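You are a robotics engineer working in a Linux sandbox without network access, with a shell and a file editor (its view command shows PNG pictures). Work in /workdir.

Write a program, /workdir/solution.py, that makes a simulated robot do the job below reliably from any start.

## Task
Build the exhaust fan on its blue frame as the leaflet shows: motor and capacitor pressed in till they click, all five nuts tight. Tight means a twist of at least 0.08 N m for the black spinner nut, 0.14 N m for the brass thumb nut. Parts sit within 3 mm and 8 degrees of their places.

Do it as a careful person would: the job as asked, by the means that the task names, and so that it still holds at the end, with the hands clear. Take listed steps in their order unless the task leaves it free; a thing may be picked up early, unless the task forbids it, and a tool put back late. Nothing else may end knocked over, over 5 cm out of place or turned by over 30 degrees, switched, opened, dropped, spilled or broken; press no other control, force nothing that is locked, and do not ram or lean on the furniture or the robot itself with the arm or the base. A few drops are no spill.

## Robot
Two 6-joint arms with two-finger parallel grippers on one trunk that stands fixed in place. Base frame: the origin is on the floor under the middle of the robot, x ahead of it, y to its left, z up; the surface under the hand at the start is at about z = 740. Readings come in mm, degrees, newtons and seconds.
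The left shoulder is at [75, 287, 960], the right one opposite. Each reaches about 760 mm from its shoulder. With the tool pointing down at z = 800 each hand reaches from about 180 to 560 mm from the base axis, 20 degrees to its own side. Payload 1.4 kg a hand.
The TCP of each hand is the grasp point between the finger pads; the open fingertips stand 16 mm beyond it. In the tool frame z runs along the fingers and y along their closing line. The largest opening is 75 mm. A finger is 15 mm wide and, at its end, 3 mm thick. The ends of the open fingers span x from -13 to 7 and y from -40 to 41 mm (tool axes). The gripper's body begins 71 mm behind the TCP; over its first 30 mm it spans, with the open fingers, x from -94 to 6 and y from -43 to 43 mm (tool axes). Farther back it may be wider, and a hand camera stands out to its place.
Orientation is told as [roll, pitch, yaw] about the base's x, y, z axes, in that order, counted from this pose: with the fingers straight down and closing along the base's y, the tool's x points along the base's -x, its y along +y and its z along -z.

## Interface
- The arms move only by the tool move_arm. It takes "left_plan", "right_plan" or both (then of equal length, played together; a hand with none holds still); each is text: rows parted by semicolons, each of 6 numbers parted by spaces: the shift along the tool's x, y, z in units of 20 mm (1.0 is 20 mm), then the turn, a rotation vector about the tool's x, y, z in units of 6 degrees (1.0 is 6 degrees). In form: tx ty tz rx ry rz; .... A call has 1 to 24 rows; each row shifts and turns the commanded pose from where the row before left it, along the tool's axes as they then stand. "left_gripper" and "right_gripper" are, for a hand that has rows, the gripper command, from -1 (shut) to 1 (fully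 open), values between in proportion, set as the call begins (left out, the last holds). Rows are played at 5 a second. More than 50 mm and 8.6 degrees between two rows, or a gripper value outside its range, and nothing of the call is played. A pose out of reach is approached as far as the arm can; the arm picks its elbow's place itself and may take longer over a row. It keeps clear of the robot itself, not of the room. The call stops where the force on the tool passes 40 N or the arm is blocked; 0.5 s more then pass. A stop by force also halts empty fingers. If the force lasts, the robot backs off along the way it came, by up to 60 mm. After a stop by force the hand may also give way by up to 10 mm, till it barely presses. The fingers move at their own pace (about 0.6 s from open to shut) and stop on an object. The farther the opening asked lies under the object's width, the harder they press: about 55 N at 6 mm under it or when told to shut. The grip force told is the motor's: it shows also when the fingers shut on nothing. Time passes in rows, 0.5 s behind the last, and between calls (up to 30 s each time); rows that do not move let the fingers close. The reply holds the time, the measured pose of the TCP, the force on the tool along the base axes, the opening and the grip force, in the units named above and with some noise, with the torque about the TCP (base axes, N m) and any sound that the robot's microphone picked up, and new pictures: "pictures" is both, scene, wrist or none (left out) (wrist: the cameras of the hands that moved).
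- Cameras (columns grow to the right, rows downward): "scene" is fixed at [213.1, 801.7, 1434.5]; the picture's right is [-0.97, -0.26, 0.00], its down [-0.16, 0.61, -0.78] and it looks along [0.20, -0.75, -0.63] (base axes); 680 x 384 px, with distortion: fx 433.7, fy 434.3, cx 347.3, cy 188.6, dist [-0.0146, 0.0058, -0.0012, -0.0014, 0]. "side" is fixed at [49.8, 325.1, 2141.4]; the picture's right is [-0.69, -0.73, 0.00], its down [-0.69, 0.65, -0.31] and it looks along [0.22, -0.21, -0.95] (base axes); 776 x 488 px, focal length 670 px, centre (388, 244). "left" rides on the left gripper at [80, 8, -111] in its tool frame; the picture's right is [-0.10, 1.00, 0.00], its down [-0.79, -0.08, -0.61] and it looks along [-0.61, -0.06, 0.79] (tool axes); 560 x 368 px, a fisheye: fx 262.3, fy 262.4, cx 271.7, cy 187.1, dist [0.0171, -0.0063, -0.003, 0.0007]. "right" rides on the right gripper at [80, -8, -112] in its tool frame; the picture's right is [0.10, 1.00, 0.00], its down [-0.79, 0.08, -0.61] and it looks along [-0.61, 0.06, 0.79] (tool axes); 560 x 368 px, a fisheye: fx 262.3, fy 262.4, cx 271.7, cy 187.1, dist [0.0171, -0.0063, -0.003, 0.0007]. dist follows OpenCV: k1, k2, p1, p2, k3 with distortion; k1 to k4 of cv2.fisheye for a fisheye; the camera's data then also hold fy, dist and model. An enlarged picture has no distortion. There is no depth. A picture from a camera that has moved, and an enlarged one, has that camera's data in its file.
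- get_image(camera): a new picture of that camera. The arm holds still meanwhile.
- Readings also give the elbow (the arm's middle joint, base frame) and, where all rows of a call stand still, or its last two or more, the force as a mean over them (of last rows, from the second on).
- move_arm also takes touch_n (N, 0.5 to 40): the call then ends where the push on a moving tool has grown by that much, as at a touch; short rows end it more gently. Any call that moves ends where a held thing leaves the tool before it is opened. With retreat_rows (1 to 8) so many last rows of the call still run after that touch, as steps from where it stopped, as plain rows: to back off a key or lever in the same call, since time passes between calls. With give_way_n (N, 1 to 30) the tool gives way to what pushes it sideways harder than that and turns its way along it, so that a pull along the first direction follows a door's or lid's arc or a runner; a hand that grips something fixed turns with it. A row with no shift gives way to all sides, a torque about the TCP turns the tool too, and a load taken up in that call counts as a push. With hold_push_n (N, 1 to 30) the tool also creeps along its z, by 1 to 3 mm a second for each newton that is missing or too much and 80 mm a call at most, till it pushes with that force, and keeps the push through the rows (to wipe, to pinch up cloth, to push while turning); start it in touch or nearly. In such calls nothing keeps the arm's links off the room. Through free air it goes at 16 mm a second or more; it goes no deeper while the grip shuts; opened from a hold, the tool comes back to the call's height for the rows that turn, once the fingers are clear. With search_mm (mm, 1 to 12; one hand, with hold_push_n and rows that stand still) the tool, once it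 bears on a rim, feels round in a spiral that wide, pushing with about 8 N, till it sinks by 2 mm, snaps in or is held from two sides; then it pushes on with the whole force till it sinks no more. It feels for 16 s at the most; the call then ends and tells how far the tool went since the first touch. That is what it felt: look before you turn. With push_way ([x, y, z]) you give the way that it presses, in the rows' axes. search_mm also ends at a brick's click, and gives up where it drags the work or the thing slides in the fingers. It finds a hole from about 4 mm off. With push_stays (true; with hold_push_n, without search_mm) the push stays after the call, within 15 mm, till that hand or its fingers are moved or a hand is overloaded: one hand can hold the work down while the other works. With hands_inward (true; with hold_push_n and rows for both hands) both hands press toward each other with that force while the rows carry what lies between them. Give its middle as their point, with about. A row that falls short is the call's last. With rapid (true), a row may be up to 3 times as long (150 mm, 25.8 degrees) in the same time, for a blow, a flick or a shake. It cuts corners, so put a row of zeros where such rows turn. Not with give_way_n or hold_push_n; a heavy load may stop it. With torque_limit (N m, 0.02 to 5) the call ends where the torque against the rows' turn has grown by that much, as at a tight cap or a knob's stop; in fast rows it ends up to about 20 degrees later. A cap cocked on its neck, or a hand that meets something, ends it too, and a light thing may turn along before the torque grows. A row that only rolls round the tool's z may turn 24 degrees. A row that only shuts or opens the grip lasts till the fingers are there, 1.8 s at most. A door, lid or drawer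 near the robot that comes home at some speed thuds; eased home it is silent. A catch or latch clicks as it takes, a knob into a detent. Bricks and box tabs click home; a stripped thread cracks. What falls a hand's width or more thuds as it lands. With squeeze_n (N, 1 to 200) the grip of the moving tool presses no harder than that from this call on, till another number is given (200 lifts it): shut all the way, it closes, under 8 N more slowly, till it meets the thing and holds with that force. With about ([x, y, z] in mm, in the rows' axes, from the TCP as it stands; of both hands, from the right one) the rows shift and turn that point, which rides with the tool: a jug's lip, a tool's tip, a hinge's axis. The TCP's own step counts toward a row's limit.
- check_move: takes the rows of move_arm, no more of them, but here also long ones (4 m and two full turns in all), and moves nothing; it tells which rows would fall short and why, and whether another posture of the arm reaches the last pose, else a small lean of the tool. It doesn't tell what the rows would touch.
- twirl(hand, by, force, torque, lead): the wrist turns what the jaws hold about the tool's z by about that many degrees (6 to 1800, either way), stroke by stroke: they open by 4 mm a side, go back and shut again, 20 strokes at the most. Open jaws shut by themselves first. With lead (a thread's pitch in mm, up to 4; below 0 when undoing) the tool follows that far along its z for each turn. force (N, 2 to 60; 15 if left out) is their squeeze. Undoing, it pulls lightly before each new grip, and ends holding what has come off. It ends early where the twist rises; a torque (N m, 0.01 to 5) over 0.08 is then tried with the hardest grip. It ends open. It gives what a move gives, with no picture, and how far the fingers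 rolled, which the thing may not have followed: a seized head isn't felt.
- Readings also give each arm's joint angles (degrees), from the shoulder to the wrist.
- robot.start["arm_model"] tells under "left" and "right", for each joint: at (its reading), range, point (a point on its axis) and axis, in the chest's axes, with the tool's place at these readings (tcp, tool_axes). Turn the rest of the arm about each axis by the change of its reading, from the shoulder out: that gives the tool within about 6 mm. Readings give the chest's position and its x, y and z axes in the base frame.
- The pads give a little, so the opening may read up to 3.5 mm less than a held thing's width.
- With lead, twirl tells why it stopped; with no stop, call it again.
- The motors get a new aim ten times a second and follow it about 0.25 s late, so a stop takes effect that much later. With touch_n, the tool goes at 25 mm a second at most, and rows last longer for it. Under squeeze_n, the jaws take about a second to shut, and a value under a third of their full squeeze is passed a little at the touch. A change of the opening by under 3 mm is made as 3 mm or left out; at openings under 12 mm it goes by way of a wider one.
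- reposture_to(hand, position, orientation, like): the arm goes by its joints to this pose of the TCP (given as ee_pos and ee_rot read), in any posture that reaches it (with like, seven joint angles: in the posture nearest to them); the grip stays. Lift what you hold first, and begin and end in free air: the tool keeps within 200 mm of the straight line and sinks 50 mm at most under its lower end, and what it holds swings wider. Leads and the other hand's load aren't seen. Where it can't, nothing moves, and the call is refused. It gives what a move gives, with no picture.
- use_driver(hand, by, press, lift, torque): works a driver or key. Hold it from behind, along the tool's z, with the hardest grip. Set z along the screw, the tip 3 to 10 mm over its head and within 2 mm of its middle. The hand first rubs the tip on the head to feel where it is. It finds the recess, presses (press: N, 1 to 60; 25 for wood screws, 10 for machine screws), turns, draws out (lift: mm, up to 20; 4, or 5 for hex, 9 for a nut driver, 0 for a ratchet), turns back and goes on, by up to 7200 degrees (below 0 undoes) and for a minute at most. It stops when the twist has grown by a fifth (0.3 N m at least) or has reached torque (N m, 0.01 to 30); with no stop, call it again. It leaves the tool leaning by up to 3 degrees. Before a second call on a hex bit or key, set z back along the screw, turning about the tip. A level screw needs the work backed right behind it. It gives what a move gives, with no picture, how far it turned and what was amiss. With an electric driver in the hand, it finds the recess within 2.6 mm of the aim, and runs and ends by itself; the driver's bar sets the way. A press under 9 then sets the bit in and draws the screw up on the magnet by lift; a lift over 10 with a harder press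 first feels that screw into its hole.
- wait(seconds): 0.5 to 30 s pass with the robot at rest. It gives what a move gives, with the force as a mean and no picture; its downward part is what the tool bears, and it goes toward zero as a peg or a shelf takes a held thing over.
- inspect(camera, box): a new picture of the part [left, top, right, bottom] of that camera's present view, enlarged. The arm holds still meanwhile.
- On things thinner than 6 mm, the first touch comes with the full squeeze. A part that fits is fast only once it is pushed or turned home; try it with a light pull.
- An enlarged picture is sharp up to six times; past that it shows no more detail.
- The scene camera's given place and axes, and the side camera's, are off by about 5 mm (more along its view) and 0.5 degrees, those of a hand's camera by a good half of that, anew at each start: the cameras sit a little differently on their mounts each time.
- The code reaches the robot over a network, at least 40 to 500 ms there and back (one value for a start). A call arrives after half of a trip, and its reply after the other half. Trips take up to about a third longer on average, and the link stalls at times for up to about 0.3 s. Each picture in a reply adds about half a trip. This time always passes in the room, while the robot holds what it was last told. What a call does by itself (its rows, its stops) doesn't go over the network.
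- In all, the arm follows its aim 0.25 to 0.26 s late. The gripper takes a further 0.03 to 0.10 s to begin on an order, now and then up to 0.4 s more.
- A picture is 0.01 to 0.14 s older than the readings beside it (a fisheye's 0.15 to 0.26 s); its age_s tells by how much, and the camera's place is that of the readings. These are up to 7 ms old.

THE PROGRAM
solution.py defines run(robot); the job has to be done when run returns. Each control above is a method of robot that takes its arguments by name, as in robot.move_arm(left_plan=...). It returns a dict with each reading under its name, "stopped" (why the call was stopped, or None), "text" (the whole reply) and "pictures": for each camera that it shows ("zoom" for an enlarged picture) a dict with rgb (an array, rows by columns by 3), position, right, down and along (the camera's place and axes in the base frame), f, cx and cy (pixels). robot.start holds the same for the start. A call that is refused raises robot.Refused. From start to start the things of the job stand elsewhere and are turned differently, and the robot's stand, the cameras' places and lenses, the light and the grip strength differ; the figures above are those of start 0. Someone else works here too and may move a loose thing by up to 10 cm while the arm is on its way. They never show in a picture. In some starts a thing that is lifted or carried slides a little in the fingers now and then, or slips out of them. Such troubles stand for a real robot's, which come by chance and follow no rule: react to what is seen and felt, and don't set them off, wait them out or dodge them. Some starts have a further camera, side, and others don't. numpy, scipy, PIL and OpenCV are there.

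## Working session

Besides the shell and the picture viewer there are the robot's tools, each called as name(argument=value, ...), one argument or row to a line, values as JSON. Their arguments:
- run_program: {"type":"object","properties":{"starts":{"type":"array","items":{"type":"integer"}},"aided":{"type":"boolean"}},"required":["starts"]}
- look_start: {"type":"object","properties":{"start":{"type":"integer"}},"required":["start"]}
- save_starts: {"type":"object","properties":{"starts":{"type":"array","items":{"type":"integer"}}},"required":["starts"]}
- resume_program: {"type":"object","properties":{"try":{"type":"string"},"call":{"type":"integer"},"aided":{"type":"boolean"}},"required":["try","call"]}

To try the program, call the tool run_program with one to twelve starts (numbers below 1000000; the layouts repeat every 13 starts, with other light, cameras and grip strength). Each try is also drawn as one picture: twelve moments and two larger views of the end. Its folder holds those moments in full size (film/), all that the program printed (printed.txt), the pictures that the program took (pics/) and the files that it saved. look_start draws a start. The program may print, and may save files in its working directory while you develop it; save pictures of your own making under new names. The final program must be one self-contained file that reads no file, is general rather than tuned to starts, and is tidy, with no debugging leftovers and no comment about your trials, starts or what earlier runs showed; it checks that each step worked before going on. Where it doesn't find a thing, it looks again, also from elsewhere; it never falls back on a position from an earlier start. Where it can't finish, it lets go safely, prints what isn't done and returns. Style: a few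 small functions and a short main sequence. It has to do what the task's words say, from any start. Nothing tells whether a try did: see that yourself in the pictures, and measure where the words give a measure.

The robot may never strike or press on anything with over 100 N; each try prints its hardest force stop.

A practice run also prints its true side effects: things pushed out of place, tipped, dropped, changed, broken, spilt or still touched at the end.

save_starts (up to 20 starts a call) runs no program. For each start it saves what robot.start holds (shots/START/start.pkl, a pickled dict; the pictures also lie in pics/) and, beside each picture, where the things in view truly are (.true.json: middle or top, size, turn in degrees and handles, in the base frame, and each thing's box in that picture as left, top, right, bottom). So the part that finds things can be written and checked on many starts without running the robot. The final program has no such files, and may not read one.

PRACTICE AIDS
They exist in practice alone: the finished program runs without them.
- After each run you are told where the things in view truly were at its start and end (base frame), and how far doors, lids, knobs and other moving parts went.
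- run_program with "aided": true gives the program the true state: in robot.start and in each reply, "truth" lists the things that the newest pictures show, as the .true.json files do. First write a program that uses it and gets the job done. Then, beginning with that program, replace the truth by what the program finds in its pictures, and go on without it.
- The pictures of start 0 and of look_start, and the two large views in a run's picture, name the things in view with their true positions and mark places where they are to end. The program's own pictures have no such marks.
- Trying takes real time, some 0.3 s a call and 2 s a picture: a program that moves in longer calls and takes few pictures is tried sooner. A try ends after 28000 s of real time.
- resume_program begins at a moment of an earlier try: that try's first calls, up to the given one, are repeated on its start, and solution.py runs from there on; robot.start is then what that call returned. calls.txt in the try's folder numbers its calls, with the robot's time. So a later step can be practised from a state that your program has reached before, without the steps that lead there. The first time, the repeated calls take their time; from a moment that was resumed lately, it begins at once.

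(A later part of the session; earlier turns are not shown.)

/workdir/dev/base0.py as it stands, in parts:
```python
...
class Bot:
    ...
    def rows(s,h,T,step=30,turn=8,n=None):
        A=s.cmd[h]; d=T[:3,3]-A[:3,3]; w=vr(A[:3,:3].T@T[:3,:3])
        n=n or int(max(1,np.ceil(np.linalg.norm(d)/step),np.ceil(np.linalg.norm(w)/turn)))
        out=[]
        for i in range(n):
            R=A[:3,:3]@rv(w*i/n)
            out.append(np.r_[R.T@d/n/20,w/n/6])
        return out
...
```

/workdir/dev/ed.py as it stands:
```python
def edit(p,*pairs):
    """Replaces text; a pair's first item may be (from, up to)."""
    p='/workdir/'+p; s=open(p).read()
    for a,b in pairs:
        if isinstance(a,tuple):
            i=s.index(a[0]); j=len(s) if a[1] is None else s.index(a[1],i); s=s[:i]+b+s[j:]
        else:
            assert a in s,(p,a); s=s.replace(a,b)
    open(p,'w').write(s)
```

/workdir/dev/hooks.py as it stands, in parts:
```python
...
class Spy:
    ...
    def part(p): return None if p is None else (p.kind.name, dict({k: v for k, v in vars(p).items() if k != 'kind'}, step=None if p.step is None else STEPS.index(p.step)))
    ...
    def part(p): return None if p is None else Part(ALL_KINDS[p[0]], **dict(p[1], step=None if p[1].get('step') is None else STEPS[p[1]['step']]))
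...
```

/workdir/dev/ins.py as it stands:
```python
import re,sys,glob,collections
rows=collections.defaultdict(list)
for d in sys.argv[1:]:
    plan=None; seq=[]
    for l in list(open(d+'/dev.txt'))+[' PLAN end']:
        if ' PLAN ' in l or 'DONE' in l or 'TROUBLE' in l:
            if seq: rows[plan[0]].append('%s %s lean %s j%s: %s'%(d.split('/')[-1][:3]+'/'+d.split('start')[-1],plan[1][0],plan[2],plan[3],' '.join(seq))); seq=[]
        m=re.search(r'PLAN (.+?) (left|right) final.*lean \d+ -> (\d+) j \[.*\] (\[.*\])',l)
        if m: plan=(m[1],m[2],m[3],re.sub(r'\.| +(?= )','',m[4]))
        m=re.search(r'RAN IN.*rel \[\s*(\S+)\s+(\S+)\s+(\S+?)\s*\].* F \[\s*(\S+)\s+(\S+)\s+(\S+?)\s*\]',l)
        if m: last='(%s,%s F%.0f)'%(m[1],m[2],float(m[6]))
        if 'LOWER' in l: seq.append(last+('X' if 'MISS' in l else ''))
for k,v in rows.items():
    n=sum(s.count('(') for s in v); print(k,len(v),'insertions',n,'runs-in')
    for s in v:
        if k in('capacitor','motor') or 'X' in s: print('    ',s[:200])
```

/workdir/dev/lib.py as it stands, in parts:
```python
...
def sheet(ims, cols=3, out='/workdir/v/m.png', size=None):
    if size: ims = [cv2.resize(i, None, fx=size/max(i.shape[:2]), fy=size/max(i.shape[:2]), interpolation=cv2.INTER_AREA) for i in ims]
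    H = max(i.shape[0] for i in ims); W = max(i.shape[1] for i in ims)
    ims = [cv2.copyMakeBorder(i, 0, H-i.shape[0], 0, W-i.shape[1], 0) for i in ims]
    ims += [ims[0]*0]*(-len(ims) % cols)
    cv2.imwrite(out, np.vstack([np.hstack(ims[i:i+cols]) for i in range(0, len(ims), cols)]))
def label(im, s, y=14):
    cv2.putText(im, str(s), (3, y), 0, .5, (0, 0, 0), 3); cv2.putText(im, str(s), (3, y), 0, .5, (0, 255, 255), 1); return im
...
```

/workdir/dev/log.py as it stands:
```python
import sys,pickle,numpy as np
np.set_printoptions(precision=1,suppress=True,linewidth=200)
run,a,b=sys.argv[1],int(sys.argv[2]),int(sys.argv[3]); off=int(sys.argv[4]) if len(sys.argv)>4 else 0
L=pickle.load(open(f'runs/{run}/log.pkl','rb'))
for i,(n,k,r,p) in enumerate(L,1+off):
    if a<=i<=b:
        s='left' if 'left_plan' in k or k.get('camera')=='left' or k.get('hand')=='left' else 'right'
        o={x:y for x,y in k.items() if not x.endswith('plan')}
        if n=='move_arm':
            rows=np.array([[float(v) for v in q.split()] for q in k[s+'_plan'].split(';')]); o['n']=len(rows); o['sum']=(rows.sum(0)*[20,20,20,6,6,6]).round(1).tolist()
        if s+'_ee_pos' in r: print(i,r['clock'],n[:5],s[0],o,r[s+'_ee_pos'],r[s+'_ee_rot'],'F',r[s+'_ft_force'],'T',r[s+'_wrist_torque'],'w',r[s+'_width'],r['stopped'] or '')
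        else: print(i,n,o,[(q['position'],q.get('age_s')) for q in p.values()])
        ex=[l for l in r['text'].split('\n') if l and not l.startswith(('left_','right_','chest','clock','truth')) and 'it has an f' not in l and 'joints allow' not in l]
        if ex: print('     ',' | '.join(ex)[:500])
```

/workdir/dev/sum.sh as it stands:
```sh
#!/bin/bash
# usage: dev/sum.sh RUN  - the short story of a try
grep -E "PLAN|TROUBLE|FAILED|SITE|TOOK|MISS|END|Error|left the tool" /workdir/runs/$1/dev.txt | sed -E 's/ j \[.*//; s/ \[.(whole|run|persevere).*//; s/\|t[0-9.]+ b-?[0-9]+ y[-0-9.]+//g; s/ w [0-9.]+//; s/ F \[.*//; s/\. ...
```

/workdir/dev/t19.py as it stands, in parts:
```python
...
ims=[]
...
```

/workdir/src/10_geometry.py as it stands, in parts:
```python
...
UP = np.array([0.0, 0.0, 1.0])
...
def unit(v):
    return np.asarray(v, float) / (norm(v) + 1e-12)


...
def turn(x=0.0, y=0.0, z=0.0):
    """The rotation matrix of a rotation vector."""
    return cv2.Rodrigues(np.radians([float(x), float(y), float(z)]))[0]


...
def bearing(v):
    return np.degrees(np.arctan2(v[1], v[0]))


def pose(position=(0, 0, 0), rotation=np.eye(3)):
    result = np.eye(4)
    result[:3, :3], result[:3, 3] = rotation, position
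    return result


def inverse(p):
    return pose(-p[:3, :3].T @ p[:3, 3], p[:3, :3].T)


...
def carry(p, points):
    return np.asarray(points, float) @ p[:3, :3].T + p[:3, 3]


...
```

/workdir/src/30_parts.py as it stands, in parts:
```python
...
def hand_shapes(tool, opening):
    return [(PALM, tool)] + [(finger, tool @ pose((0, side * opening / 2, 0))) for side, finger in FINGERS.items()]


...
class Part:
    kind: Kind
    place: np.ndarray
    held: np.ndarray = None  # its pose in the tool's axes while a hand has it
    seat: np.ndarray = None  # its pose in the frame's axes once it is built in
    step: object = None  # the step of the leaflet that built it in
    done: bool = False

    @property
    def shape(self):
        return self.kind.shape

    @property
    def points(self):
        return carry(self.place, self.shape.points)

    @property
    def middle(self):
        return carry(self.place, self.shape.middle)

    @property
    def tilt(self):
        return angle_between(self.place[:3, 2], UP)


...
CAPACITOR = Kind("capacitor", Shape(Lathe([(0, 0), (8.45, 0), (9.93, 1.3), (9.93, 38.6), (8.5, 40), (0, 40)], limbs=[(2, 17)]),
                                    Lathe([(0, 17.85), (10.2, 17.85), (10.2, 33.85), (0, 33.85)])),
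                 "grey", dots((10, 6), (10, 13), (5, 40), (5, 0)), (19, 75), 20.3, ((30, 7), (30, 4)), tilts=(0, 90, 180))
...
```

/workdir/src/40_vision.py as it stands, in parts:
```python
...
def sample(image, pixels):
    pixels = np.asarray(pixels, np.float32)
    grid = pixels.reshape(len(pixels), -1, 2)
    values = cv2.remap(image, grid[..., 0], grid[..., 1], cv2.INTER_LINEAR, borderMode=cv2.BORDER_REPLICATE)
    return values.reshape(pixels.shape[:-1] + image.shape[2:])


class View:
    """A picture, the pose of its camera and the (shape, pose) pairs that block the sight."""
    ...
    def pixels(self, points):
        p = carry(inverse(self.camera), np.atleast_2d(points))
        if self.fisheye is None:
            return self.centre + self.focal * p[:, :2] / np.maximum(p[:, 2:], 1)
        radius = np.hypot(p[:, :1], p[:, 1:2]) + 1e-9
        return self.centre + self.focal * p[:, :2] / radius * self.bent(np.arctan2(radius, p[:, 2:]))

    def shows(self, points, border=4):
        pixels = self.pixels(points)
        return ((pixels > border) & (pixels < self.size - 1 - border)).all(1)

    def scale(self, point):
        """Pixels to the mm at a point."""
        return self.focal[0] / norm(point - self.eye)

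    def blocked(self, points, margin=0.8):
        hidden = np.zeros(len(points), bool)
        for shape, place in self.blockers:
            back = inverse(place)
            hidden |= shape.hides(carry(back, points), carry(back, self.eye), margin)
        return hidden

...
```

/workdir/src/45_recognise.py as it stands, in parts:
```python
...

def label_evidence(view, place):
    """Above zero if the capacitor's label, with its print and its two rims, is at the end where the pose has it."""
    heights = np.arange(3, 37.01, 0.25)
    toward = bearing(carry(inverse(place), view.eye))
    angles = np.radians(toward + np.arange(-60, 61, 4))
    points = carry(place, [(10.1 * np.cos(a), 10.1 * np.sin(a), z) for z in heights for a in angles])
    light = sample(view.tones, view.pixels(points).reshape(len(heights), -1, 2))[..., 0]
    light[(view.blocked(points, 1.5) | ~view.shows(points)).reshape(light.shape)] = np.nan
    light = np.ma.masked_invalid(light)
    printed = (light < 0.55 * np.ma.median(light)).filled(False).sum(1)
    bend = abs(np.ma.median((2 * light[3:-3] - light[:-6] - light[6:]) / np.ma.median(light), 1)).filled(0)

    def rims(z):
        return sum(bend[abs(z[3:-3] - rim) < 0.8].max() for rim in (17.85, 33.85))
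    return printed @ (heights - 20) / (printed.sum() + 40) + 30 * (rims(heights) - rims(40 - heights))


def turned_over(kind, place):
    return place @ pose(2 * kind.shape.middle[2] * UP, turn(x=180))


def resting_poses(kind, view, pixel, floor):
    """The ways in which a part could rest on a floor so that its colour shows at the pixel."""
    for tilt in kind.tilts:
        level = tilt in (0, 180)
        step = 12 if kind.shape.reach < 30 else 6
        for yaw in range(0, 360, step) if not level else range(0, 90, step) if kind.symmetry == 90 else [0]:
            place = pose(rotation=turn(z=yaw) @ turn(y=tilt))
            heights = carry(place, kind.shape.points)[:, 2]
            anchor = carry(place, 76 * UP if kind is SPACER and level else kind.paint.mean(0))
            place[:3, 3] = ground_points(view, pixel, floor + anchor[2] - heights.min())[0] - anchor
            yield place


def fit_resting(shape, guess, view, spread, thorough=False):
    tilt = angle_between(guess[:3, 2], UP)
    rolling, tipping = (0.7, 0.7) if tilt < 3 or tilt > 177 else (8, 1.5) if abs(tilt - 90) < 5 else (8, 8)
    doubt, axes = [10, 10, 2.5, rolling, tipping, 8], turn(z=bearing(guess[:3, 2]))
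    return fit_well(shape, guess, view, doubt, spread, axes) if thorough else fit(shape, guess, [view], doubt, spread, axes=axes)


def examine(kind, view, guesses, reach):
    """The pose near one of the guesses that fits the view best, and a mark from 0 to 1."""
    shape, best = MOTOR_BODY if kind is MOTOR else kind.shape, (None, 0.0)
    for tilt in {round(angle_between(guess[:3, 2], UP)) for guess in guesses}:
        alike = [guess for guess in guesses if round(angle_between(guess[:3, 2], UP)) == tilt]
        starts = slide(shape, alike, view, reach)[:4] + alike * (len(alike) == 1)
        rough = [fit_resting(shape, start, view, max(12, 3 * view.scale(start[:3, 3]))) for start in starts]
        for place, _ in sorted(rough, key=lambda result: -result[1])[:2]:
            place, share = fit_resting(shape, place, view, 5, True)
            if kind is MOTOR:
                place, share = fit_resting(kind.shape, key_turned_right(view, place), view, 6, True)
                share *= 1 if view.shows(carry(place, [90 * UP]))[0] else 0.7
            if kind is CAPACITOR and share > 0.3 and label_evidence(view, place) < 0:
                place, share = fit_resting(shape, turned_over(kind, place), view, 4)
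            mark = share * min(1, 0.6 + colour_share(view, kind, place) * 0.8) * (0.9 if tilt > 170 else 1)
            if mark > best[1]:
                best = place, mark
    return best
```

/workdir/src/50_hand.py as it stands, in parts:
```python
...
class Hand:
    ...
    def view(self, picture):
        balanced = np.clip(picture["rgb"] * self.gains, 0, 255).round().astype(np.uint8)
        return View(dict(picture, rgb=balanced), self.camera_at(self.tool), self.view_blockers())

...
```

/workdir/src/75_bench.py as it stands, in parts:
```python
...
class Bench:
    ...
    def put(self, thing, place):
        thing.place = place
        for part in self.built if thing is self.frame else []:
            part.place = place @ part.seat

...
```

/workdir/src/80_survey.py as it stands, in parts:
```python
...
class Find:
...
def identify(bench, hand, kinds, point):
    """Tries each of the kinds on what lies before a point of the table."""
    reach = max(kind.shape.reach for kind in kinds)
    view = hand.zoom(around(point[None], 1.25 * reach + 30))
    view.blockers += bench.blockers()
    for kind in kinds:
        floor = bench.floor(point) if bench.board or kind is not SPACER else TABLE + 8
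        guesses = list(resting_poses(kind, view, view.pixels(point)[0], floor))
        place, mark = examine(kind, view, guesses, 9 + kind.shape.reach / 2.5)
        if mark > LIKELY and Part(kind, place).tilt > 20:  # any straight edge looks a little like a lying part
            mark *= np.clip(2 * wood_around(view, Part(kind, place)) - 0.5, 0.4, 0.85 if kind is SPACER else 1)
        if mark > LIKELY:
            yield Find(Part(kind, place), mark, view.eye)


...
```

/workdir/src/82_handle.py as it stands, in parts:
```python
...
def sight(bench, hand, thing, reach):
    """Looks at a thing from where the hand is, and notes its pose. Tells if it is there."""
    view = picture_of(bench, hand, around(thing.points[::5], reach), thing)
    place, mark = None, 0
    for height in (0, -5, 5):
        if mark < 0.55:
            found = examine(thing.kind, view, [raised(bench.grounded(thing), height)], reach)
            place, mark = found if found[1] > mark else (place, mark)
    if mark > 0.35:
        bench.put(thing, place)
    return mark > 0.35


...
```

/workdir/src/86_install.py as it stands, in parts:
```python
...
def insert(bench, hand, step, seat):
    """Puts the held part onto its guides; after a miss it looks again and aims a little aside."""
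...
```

```bash
cd /workdir && cat > dev/t21.py <<'E'
exec(open('/workdir/dev/lib.py').read())
def unrolled(view, place):
    heights = np.arange(3, 37.01, 0.25)
    eye = carry(inverse(place), view.eye)
    angles = np.radians(bearing(eye) + np.arange(-64, 65, 4))
    points = carry(place, [(10.1 * np.cos(a), 10.1 * np.sin(a), z) for z in heights for a in angles])
    light = sample(view.tones, view.pixels(points).reshape(len(heights), -1, 2))[..., 0]
    light = np.ma.masked_array(light, view.blocked(points, 1.5) | ~view.shows(points))
    return heights, light / np.ma.median(light, 0), unit(eye - 20 * UP)
def ev(view, place):
    heights, light, way = unrolled(view, place)
    if abs(way[2]) > 0.9 or light.count() < light.size / 2: return 0, 0
    printed = (light < 0.6).filled(False).sum(1) * (abs(abs(heights - 20) - 6) < 5.5)
    bend = abs(np.ma.median(2 * light[3:-3] - light[:-6] - light[6:], 1)).filled(0)
    def rims(z): return sum(bend[abs(z[3:-3] - rim) < 0.8].max() for rim in (17.85, 33.85))
    a, b = rims(heights), rims(40 - heights)
    return 8 * printed @ np.sign(heights - 20) / (printed.sum() + 40), 2 * (a - b) / (a + b + 0.01) * (printed.sum() < 20)
D=pickle.load(open('v/caps.pkl','rb')); ims=[]; rows=[]
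for nm,rgb,f,c,cam,g,o,s,s2,tool,op in D:
    v=View(dict(rgb=rgb,f=f[0],fy=f[1],cx=c[0],cy=c[1]),cam,hand_shapes(tool,op))
    e,e2=ev(v,g),ev(v,o); h,l,way=unrolled(v,g); rows.append((nm,sum(e),sum(e2)))
    if sum(e)<0.4 and (sum(e)!=0) or sum(e2)>0:
        im=cv2.cvtColor(((l.filled(0)-1)*400+140).clip(0,255).astype(np.uint8)[::-1],cv2.COLOR_GRAY2BGR); im=cv2.resize(im,(124,200),interpolation=cv2.INTER_NEAREST)
        label(im,nm); label(im,'%.1f %.1f'%e,175); label(im,'w%.2f s%.0f'%(way[2],v.scale(g[:3,3])),195); ims.append(im)
import itertools as it
for k,gp in it.groupby(rows,lambda r:r[0].split()[0]): print(k,' '.join('%.1f'%r[1] for r in gp))
sheet(ims[:30],10)
E
python3 dev/t21.py
```

```text
40/1 1.2 4.3 -7.3 7.4 7.3 -7.3 -7.4 7.4 -7.4 -7.4 7.4
40/2 6.0 6.6 6.7 6.8 6.7 7.0 0.0 0.0 0.0 2.9 0.0 0.0 0.0 0.0 1.9
41/18 0.9 6.7 6.8 6.9 6.9 0.0 0.0 6.9 7.0
41/22 7.1 6.4 6.6 5.9 0.0 0.0 0.0 0.0 1.9 1.9
41/7 1.7 0.0 0.0 0.0 5.5 6.0
42/0 6.9 6.9 6.4 6.7 6.4 0.0 0.0 0.0 0.0 1.9 1.9
42/11 5.5 6.4 6.3 6.8 6.4 6.6 7.0 6.8 6.3 6.8 6.9
42/2 6.1 6.6 6.7 6.7 6.8 6.9 0.0 0.0 0.0 0.0 7.4
42/4 7.1 7.1
43/1 1.0 2.7 6.4 0.0 6.9 0.0 0.0 0.0 0.0 1.8 1.9
43/11 5.8 6.3 6.4 6.9 6.2 0.0 0.0 0.0 0.0 6.9
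43/3 -1.4 6.3 1.5 1.6 6.1 0.0 0.0 0.0 7.3 7.3
43/4 7.1 7.1 7.3 7.4 0.0 6.3 0.0 6.3 6.9 6.6 6.9 7.1 6.9 7.0 6.0 7.2 7.3 7.0 6.9 7.2 6.9 7.1 6.9 1.9 6.9 7.1 6.9 6.8 7.1 6.9 6.9 7.1 6.9 7.0 6.0 7.2 7.3 7.0 6.9 7.2 6.9 7.1 6.9
```

View /workdir/v/m.png

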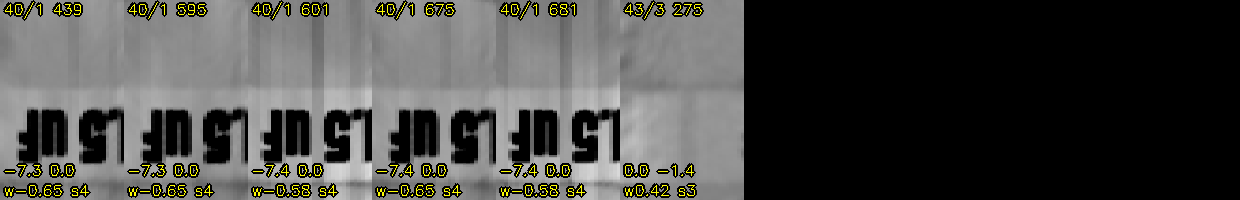

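```bash
cd /workdir && python3 - <<'E'
import sys; sys.path.insert(0,'dev')
from ed import edit
edit('src/45_recognise.py',
(("def label_evidence","def resting_poses"),'''def label_evidence(view, place):
    """Above zero if the capacitor's label is at the end where the pose has it: far above for its print, less for its rims."""
    heights, eye = np.arange(3, 37.01, 0.25), carry(inverse(place), view.eye)
    angles = np.radians(bearing(eye) + np.arange(-64, 65, 4))
    points = carry(place, [(10.1 * np.cos(a), 10.1 * np.sin(a), z) for z in heights for a in angles])
    light = sample(view.tones, view.pixels(points).reshape(len(heights), -1, 2))[..., 0]
    light = np.ma.masked_array(light, view.blocked(points, 1.5) | ~view.shows(points))
    if abs(unit(eye - 20 * UP)[2]) > 0.9 or light.count() < light.size / 2:
        return 0
    light /= np.ma.median(light, 0)
    printed = (light < 0.6).filled(False).sum(1) * (abs(abs(heights - 20) - 6) < 5.5)
    if printed.sum() >= 20:
        return 8 * printed @ np.sign(heights - 20) / (printed.sum() + 40)
    bend = abs(np.ma.median(2 * light[3:-3] - light[:-6] - light[6:], 1)).filled(0)
    here, there = (sum(bend[abs(z[3:-3] - rim) < 0.8].max() for rim in (17.85, 33.85)) for z in (heights, 40 - heights))
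    return 2 * (here - there) / (here + there + 0.01)


def read_label(part, view):
    """Turns a capacitor's pose over if all that has been seen of its label speaks for the other end."""
    if part.kind is CAPACITOR:
        part.label += label_evidence(view, part.place)
        if part.label < 0:
            part.label, part.place = -part.label, part.place @ pose(40 * UP, turn(x=180))
    return part


'''),
("""            if kind is CAPACITOR and share > 0.3 and label_evidence(view, place) < 0:
                place, share = fit_resting(shape, turned_over(kind, place), view, 4)
""",""))
edit('src/30_parts.py',("    done: bool = False\n","    done: bool = False\n    label: float = 0  # the evidence that its pose has the right end up\n"))
edit('src/80_survey.py',("yield Find(Part(kind, place), mark, view.eye)","yield Find(read_label(Part(kind, place), view), mark, view.eye)"))
edit('src/82_handle.py',("""        bench.put(thing, place)
    return mark""","""        bench.put(thing, place)
        read_label(thing, view)
    return mark"""))
E
grep -n turned_over src/*.py; dev/sum.sh 043_start11 140 | grep -v STOPPED | sed -n '/#90[0-9] PLAN\|#91[0-9] PLAN/,$p' | head -24; sed -n '/#102[0-9] /,/#1034 TROUBLE/p' runs/043_start11/dev.txt | cut -c1-190 | tail -8; grep -B5 "#1078 TROUBLE" runs/043_start11/dev.txt | cut -c1-190
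```

```text
1773 #912 PLAN thumb nut left via [583 87 740] -> [400 240 740] lean 25 -> 25
1806 #929 TROUBLE the left arm was stopped on its way: stopped in row 23 (left hand): the held thing left the tool; the commanded pose is no
1884 #972 TOOK STOCK [340 55 740] lacking []
1884 #972 PLAN thumb nut left final [362 245 740] -> [433 63 827] lean 0 -> 0
2064 #1034 TROUBLE the thumb nut is not seen on its seat
2137 #1074 TOOK STOCK [340 63 740] lacking []
2147 #1078 TROUBLE the thumb nut is not in its place ['<module>', 'run', 'whole', 'run', 'persevere', 'persevere', 'install']
2332 #1178 TOOK STOCK [340 63 740] lacking ['thumb nut']
2332 #1178 PLAN thumb nut left via [595 -36 740] -> [400 240 740] lean 45 -> 45
2389 #1211 PLAN thumb nut left final [405 238 738] -> [432 79 827] lean 1 -> 0
2441 #1240   LOWER MISS rel [-0 -3 15] [-0  0  0]
2451 #1246   LOWER MISS rel [ 0 -1 15] [-0  0 -0]
2462 #1252   LOWER MISS rel [-0 -3 14] [-0  0  0]
2473 #1258   LOWER MISS rel [ 0 -0 14] [-0  0 -0. ]
2483 #1264   LOWER MISS rel [-2 -1 14] [-0  0  0]
2494 #1270   LOWER MISS rel [ 0 -2.  13] [-0  0  0]
2505 #1276   LOWER MISS rel [-0 -2 14] [-0  0  0]
2515 #1282   LOWER MISS rel [-0 -2 14] [-0  0  0]
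2525 #1288   LOWER MISS rel [-0.  -2 14] [-0  0  0]
2536 #1294   LOWER MISS rel [ 0 -3.  14] [-0  0  0]
2546 #1300   LOWER MISS rel [ 1 -0 15] [-1.   0  0. ]
2557 #1306   LOWER MISS rel [ 0 -2 14] [-0  0  0]
2559 #1307 TROUBLE the thumb nut does not go in
2781 #1422 TOOK STOCK [339 63 740] lacking ['thumb nut']
2046.6 #1023     sweep -109->79 v7 [ 1.   2.  -0.3] Tz -0.31 w 21.1 STOP 
2053.1 #1026     sweep -110->-108 v2 [1.6 0.3 2. ] Tz 0.09 w 21.4  
2054.9 #1027     sweep -106->-104 v2 [1.5 0.  1.8] Tz 0.14 w 21.2  
2056.6 #1028     sweep -102->-102 v2 [1.4 0.2 1.6] Tz 0.28 w 21.1  
2058.3 #1029     sweep -98->-98 v2 [1.4 0.  1.9] Tz 0.49 w 21.1  
2064.0 #1034   frame share 0.85 moved [-1.6  5.7 -0.8  0.2  0.   4.5] [338.7 59.0 740.6|t0.3 b32 y-125.7] [([340.0, 68.0, 791.0], -124.0, 0)]
2064.0 #1034   SEAT share 0.90 [ 0.1 -0.3 -5.5  0.   0.  -0. ] 87
2064.0 #1034 TROUBLE the thumb nut is not seen on its seat ['run', 'whole', 'run', 'persevere', 'persevere', 'install', 'make_fast']
2109.4 #1058   examine thumb nut mark 0.97 [529.5 -214.0 740.1|t0.1 b161 y-0.0] 
2116.8 #1062   examine thumb nut mark 0.54 [245.4 -303.1 736.6|t0.1 b-92 y1.9] 
2137.3 #1074 TOOK STOCK [340.0 63.6 740.5|t0.1 b-54 y-125.5] lacking []
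2147.0 #1078   frame share 1.00 moved [-0.5 -0.5 -0.4 -0.   0.   0.1] [339.5 63.1 740.0|t0.2 b-49 y-125.4] [([340.0, 68.0, 791.0], -124.0, 0)]
2147.0 #1078   SEAT share 0.90 [-0.3 -0.1 -4.3  0.  -0.  -0. ] 88
2147.0 #1078 TROUBLE the thumb nut is not in its place ['<module>', 'run', 'whole', 'run', 'persevere', 'persevere', 'install']
```

```bash
cd /workdir && grep -B12 "#437 TROUBLE" runs/043_start1/dev.txt | cut -c1-200; python3 dev/log.py 043_start1 426 434 0 | cut -c1-200; grep -h "SET DOWN" runs/04[1-3]*/dev.txt | sed -E 's/.*SET DOWN (.*) \[.*\] off \[(.*)\]/\1:\2/' | awk -F: '{split($2,a," "); d=sqrt(a[1]^2+a[2]^2); s[$1]=s[$1] sprintf(" %.0f",d)} END{for(k in s) print k, s[k]}'; python3 dev/ins.py runs/043_start* | grep -v "043/11 l lean 0" | cut -c1-170
```

```text
 813.9 #406 PLAN capacitor right via [561.0 -176.5 749.9|t89.3 b-145 y-74.2] -> [534.0 -144.0 740.0|t0.0 b0 y90.0] w 20.3 lean 39 -> 50 j [ 10.  41. 108.  -9.  15. -22.] [-0. 67. 69. 43. 51. 88.]
 833.5 #411   examine capacitor mark 0.74 [564.3 -176.3 744.6|t89.3 b-146 y-76.7] moved [ 3.3  0.2 -5.4  0.1  0.1 -0.6]
 838.4 #415   examine capacitor mark 0.22 [553.1 -180.7 750.1|t89.2 b-142 y-75.7] moved [-11.2  -4.4   0.1  -0.2   0.    3.6]
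 838.4 #415   examine capacitor mark 0.73 [564.0 -175.8 744.0|t89.3 b-146 y-77.3] moved [-0.3  0.5 -1.  -0.   0.   0.1]
 844.4 #419   sink 4 left [-0.81 -0.42 -0.97 -0.09  0.33  0.03]
 848.9 #422   picked capacitor width 18.4 force [ 2.1  0.5 -4.8] held [-21.49   0.    31.88] nominal [-22.98   0.    31.58]
 858.7 #426   load share 0.76 held [-21.52   0.41  32.11] [-75.57   1.22 163.1 ] width 18.4
 865.4 #431   sink 5 left [-1.96 -0.13 -0.41 -0.26  0.2   0.12]
 866.8 #432 STOPPED move_arm stopped in row 2 (right hand): the force on the tool changed by as much as was asked; the commanded pose now lies on the row's line, as far along as the tool got
 873.0 #437   examine capacitor mark 0.11 [534.2 -131.2 740.3|t0.0 b140 y90.0] moved [ 0.2 12.8  0.3 -0.  -0.   0. ]
 873.0 #437   examine capacitor mark 0.08 [534.3 -131.5 735.4|t0.1 b164 y90.0] moved [ 0.3 12.5  0.4 -0.  -0.1  0. ]
 873.0 #437   examine capacitor mark 0.11 [533.9 -132.3 744.5|t0.1 b115 y90.0] moved [-0.1 11.7 -0.5 -0.1 -0.   0. ]
 873.0 #437 TROUBLE the capacitor did not stay where it was put ['persevere', 'persevere', 'install', 'put_in', 'fetch', 'set_down']
426 inspect {'camera': 'right', 'box': [232, 126, 312, 206]} [(array([ 529.1, -183.2,  946.8]), 0.208)]
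427 860.8 move_ r {'n': 2, 'sum': [-9.2, 0.1, 9.2, -0.3, 0.7, 0.3]} [538.8, -150.2, 800.0] [3.0, 49.1, -86.5] F [-9.1, 2.1, 2.1] T [-0.12, 0.01, 0.06] w 18.4 
428 861.9 move_ r {'n': 1, 'sum': [-4.0, 0.6, 4.5, -0.1, 0.6, 0.3]} [539.6, -149.6, 793.2] [3.1, 49.7, -86.8] F [-7.9, 0.8, 3.3] T [-0.1, -0.01, 0.04] w 18.4 
429 863.1 move_ r {'n': 1, 'sum': [-1.4, 0.3, 1.8, 0.0, 0.3, 0.2]} [540.4, -148.8, 791.2] [3.1, 50.0, -86.9] F [-8.3, 1.4, 3.2] T [-0.12, 0.05, 0.04] w 18.4 
430 864.2 move_ r {'n': 1, 'sum': [-0.7, -0.2, 0.9, 0.1, 0.1, 0.1]} [542.3, -148.8, 790.5] [3.4, 50.1, -86.8] F [-3.6, 0.1, 2.1] T [-0.14, -0.05, 0.03] w 18.4 
431 865.4 move_ r {'n': 1, 'sum': [-0.4, -1.3, 0.6, 0.2, 0.1, 0.1]} [541.5, -148.6, 789.7] [2.9, 50.5, -87.1] F [-0.1, 0.6, 1.5] T [-0.07, -0.05, -0.02] w 18.4 
432 866.8 move_ r {'touch_n': 5, 'n': 6, 'sum': [-11.0, -0.3, 8.7, 0.0, -0.0, 0.0]} [540.9, -148.7, 789.0] [2.8, 50.5, -87.3] F [-4.3, 0.3, 2.6] T [-0.02, 0.0, 0.03] w 18.4 stopped in row 2 (right han
      stopped in row 2 (right hand): the force on the tool changed by as much as was asked; the commanded pose now lies on the row's line, as far along as the tool got
433 867.9 move_ r {'n': 1, 'sum': [-2.2, 0.8, -2.7, 0.4, -1.3, -0.2]} [543.1, -149.8, 792.2] [2.9, 50.4, -87.1] F [-9.6, 2.4, 3.3] T [0.07, 0.01, -0.02] w 18.4 
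434 869.7 move_ r {'right_gripper': -0.16421895861148206, 'n': 1, 'sum': [0.0, 0.0, 0.0, 0.0, 0.0, 0.0]} [542.6, -149.8, 792.7] [2.6, 50.4, -87.2] F [-1.7, 0.4, 1.3] T [0.0, 0.0, -0.02] w 31.3 
rotor  1 3 0 3 3 6 13 3 3 2 6
spacer  11
capacitor  8 6 6 2 7 2 4 7 5 6 4 5 4 1 1 4 43
motor  10 2 6 3 10 3 3 3 2 1
frame  10 4 3 2 1 2 2 2 2 1 3
thumb nut  1 2 12 2 3 2 2 6 8 8 12 4 6 3 2 2 7
spinner nut  4 6
collar  3 2
motor 4 insertions 7 runs-in
     043/1 l lean 0 j[-35 30 108 42 0 -57]: (0.2,0.2 F-0)
     043/11 r lean 0 j[ 57 52 69 56 1 -56]: (-0.1,1.8 F-2)
     043/3 l lean 0 j[-42 37 96 46 0 -1]: (-0.2,-1.2 F-0)
     043/4 r lean 5 j[35 38 95 46 4 87]: (-3.6,-2.9 F8)X (-2.9,-2.7 F7)X (-2.4,-2.1 F5)X (0.1,-0.6 F-1)
capacitor 3 insertions 3 runs-in
     043/1 l lean 15 j[-35 35 104 40 -14 83]: (1.3,1.1 F5)
     043/11 r lean 0 j[ 52 46 83 48 1 -22]: (-1.3,-0.8 F7)
     043/3 r lean 15 j[ 49 54 68 51 14 -72]: (-1.2,1.2 F6)
collar 3 insertions 3 runs-in
rotor 3 insertions 3 runs-in
spinner nut 3 insertions 4 runs-in
     043/3 l lean 0 j[-47 29 99 51 0 54]: (1.3,1.2 F13)X (-0.5,-0.9 F8)
spacer 12 insertions 12 runs-in
duct 3 insertions 3 runs-in
guard 3 insertions 3 runs-in
thumb nut 9 insertions 54 runs-in
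     043/1 r lean 1 j[ 50 41 79 58 0 -89]: (0.6,0.4 F6)X (0.9,-1.4 F3)
```

```bash
cd /workdir && ls && wc -l src/*.py && cat dev/build.sh && cat src/90_main.py
```

```text
__pycache__
dev
exp
pics
runs
shots
solution.py
src
start0
v
  120 src/10_geometry.py
  131 src/20_solids.py
  169 src/30_parts.py
  203 src/40_vision.py
   99 src/45_recognise.py
  211 src/50_hand.py
   74 src/60_travel.py
   95 src/70_calibrate.py
   88 src/75_bench.py
  184 src/78_plan.py
  150 src/80_survey.py
  181 src/82_handle.py
  156 src/86_install.py
   71 src/88_screw.py
  170 src/90_main.py
 2102 total
#!/bin/bash
# usage: dev/build.sh [experiment.py [checkpoint.pkl]]   (no argument: the plain final file)
cd /workdir
if [ -z "$1" ]; then cat src/*.py > solution.py; else cat src/*.py dev/hooks.py "$1" > solution.py; fi
if [ -n "$2" ]; then python3 -c "
import base64,zlib,sys
print('CK=%r'%base64.b85encode(zlib.compress(open(sys.argv[1],'rb').read())))" "$2" >> solution.py; fi
python3 -m py_compile solution.py && wc -l solution.py


# ---------------------------------------------------------------- one step of the leaflet

def awkwardness(bench, step, hand, tools):
    """Costs for grips that turn the camera from the frame, that lean far, or that cannot roll all round a nut."""
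    behind = ((bench.frame.place[:3, 3] - tools[..., :3, 3]) * tools[..., :3, 0])[..., :2].sum(-1)
    stiff = (tools[..., 2, 2] > -0.999) | (hand.joints(tools)[..., 2].min(-1, keepdims=True) < JOINT_LOW[2] + 4)
    lean = np.degrees(np.arccos(np.minimum(-tools[..., 2, 2], 1)))
    return 0.04 * np.maximum(behind + 30, 0) + np.maximum(lean - 20, 0) + NEVER * step.screws * stiff


def next_step(bench, kind):
    """Of the empty places for a kind of part, the one that is hardest to reach."""
    empty = [step for step in STEPS if step.kind is kind and all(part.step is not step for part in bench.built)]
    return max(empty, key=lambda step: min(norm((bench.frame.place @ step.seat)[:3, 3] - at) for at in SHOULDER.values()))


def put_in(bench, step):
    """Fetches a part and puts it on its guides. Gives the hand, which still holds it."""
    if not bench.loose(step.kind):
        raise Trouble("no %s was found" % step.kind.name)
    part = min(bench.loose(step.kind), key=lambda part: norm(part.middle - bench.frame.middle))
    goal = bench.frame.place @ step.seat
    plan = fetch(bench, part, [goal], step.kind.symmetry, rise=step.entry + 20, dislike=partial(awkwardness, bench, step))
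    seat, plan.hand.clicked = step.seat @ inverse(goal) @ plan.goal, False
    try:
        insert(bench, plan.hand, step, seat)
    except Trouble:
        if not plan.hand.holds() and norm(change_to(plan.hand.tool @ part.held, bench.frame.place @ seat)[:2]) < 4:
            part.seat, part.step = seat, step  # it may have slipped onto its guides, which is checked next
        raise
    part.seat, part.step = seat, step
    return plan.hand


def height_seen(bench, hand, part):
    """Looks how far above its seat a part is. Gives None if it is not on its guides."""
    view = hand.zoom(np.vstack([around(bench.frame.points[::5], 15), part.points]))
    follow_frame(bench, hand, [view], 45, 24)
    view.blockers = hand.view_blockers() + bench.blockers(part)
    best = part.place, 0
    for height in (0, part.step.stall):
        if best[1] < 0.55:
            found = fit(part.shape, raised(part.place, height), [view], [0.7, 0.7, 4, 0.5, 0.5, 2], 8)
            best = max(best, found, key=lambda result: result[1])
    height = change_to(best[0], part.place)[2]
    return max(height, 0) if best[1] > 0.25 and -4 < height < part.step.stall + 4 else None


def take_hold_again(bench, part, height):
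    """Grips a part that is on its guides but not yet fast."""
    plan = plan_move(bench, part, [part.place], 360, dislike=partial(awkwardness, bench, part.step))
    hand = plan.hand
    make_way(bench, hand)
    travel(hand, raised(part.place, 45) @ plan.grip, opening=plan.opening)
    follow_frame(bench, hand, [hand.zoom(bench.frame.points[::5])])
    hand.settle(raised(part.place, 22) @ plan.grip, 1.5)
    try:
        grasp(plan, raised(part.place, height))
    except Trouble:
        if hand.opening < 4:
            part.seat = part.step = None
        raise
    return hand


def make_fast(bench, hand, height):
    part = hand.load
    if part.step.snaps:
        press_home(bench, hand, part.seat)
    if part.step.screws:
        screw_down(bench, hand, part.seat, min(height / PITCH, THREAD_TURNS))
    let_go(bench, hand)
    hand.shift(45 * UP)
    height = height_seen(bench, hand, part)
    if height is None or height > 4:
        raise Trouble("the %s is not seen on its seat" % part.kind.name)


def install(bench, kind):
    """Builds in the next part of a kind, or finishes the one that a mishap left half done."""
    part = next((part for part in bench.built if not part.done), None)
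    if part:
        height = height_seen(bench, look_with_nearer_hand(bench, part.middle, 330), part)
        if height is None:
            part.seat = part.step = None
            raise Trouble("the %s is not in its place" % kind.name)
        if part.step.stall:
            make_fast(bench, take_hold_again(bench, part, height), height)
    else:
        hand = put_in(bench, next_step(bench, kind))
        part = hand.load
        make_fast(bench, hand, part.step.stall)
    part.done = True


# ---------------------------------------------------------------- after a mishap

MISHAPS = (Trouble, ValueError, IndexError, ArithmeticError, cv2.error)  # a picture that shows too little can break a fit


def free_hand(bench, hand):
    """Sets down what the hand still carries, and takes it up and aside."""
    hand.rest()
    if hand.holds() and hand.load.seat is None:
        with suppress(*MISHAPS):
            set_down(bench, plan_unloading(bench, hand.plan))
    if hand.load:
        let_go(bench, hand)
    park(hand)


def find_frame(bench):
    """Looks for the frame round the place where it was last known to be, and then all over the table."""
    near = bench.frame.place
    for how, hand in itertools.product(SURVEY_LOOKS, bench.hands[::1 if near[1, 3] > 0 else -1]):
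        bench.put(bench.frame, pose((*near[:2, 3], TABLE), turn(z=bearing(near[:, 0]))))
        make_way(bench, hand)
        look(hand, bench.frame.place[:3, 3], *how)
        with suppress(Trouble):
            follow_frame(bench, hand, [hand.zoom(around(bench.frame.points[::5], 90))], 120, 45)
            if follow_frame(bench, hand, [hand.zoom(around(bench.frame.points[::5], 10))]) > 0.55:
                return
    calibrate(bench)


def take_stock(bench):
    for hand in bench.hands:
        free_hand(bench, hand)
    if bench.stations:
        find_frame(bench)
        survey(bench)
    if bench.site is not None and not bench.built and norm(change_to(bench.site, bench.frame.place)[:2]) > 25:
        bring_frame(bench)


def persevere(bench, job):
    """Does a job; after each mishap it looks at everything anew and tries again. Gives the trouble if it has to give up."""
    last = None
    for _ in range(7):
        try:
            if last:
                take_stock(bench)
            job(bench)
            return None
        except MISHAPS as trouble:
            last = trouble
    return last


# ---------------------------------------------------------------- the whole job

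JOBS = [("finding the frame", calibrate), ("finding the parts", survey), ("bringing the frame near", bring_frame),
        ("measuring the frame", calibrate), ("finding the parts again", survey),
        *((step.kind.name, partial(install, kind=step.kind)) for step in STEPS)]


def run(robot):
    bench = Bench([Hand(robot, side) for side in SHOULDER])
    for k, (name, job) in enumerate(JOBS):
        trouble = persevere(bench, job)
        if trouble:
            print("Stopped, because %s. Not done: %s." % (trouble, ", ".join(name for name, _ in JOBS[k:])))
            break
    else:
        print("The fan is built.")
    for hand in bench.hands:
        with suppress(*MISHAPS):
            free_hand(bench, hand)
```

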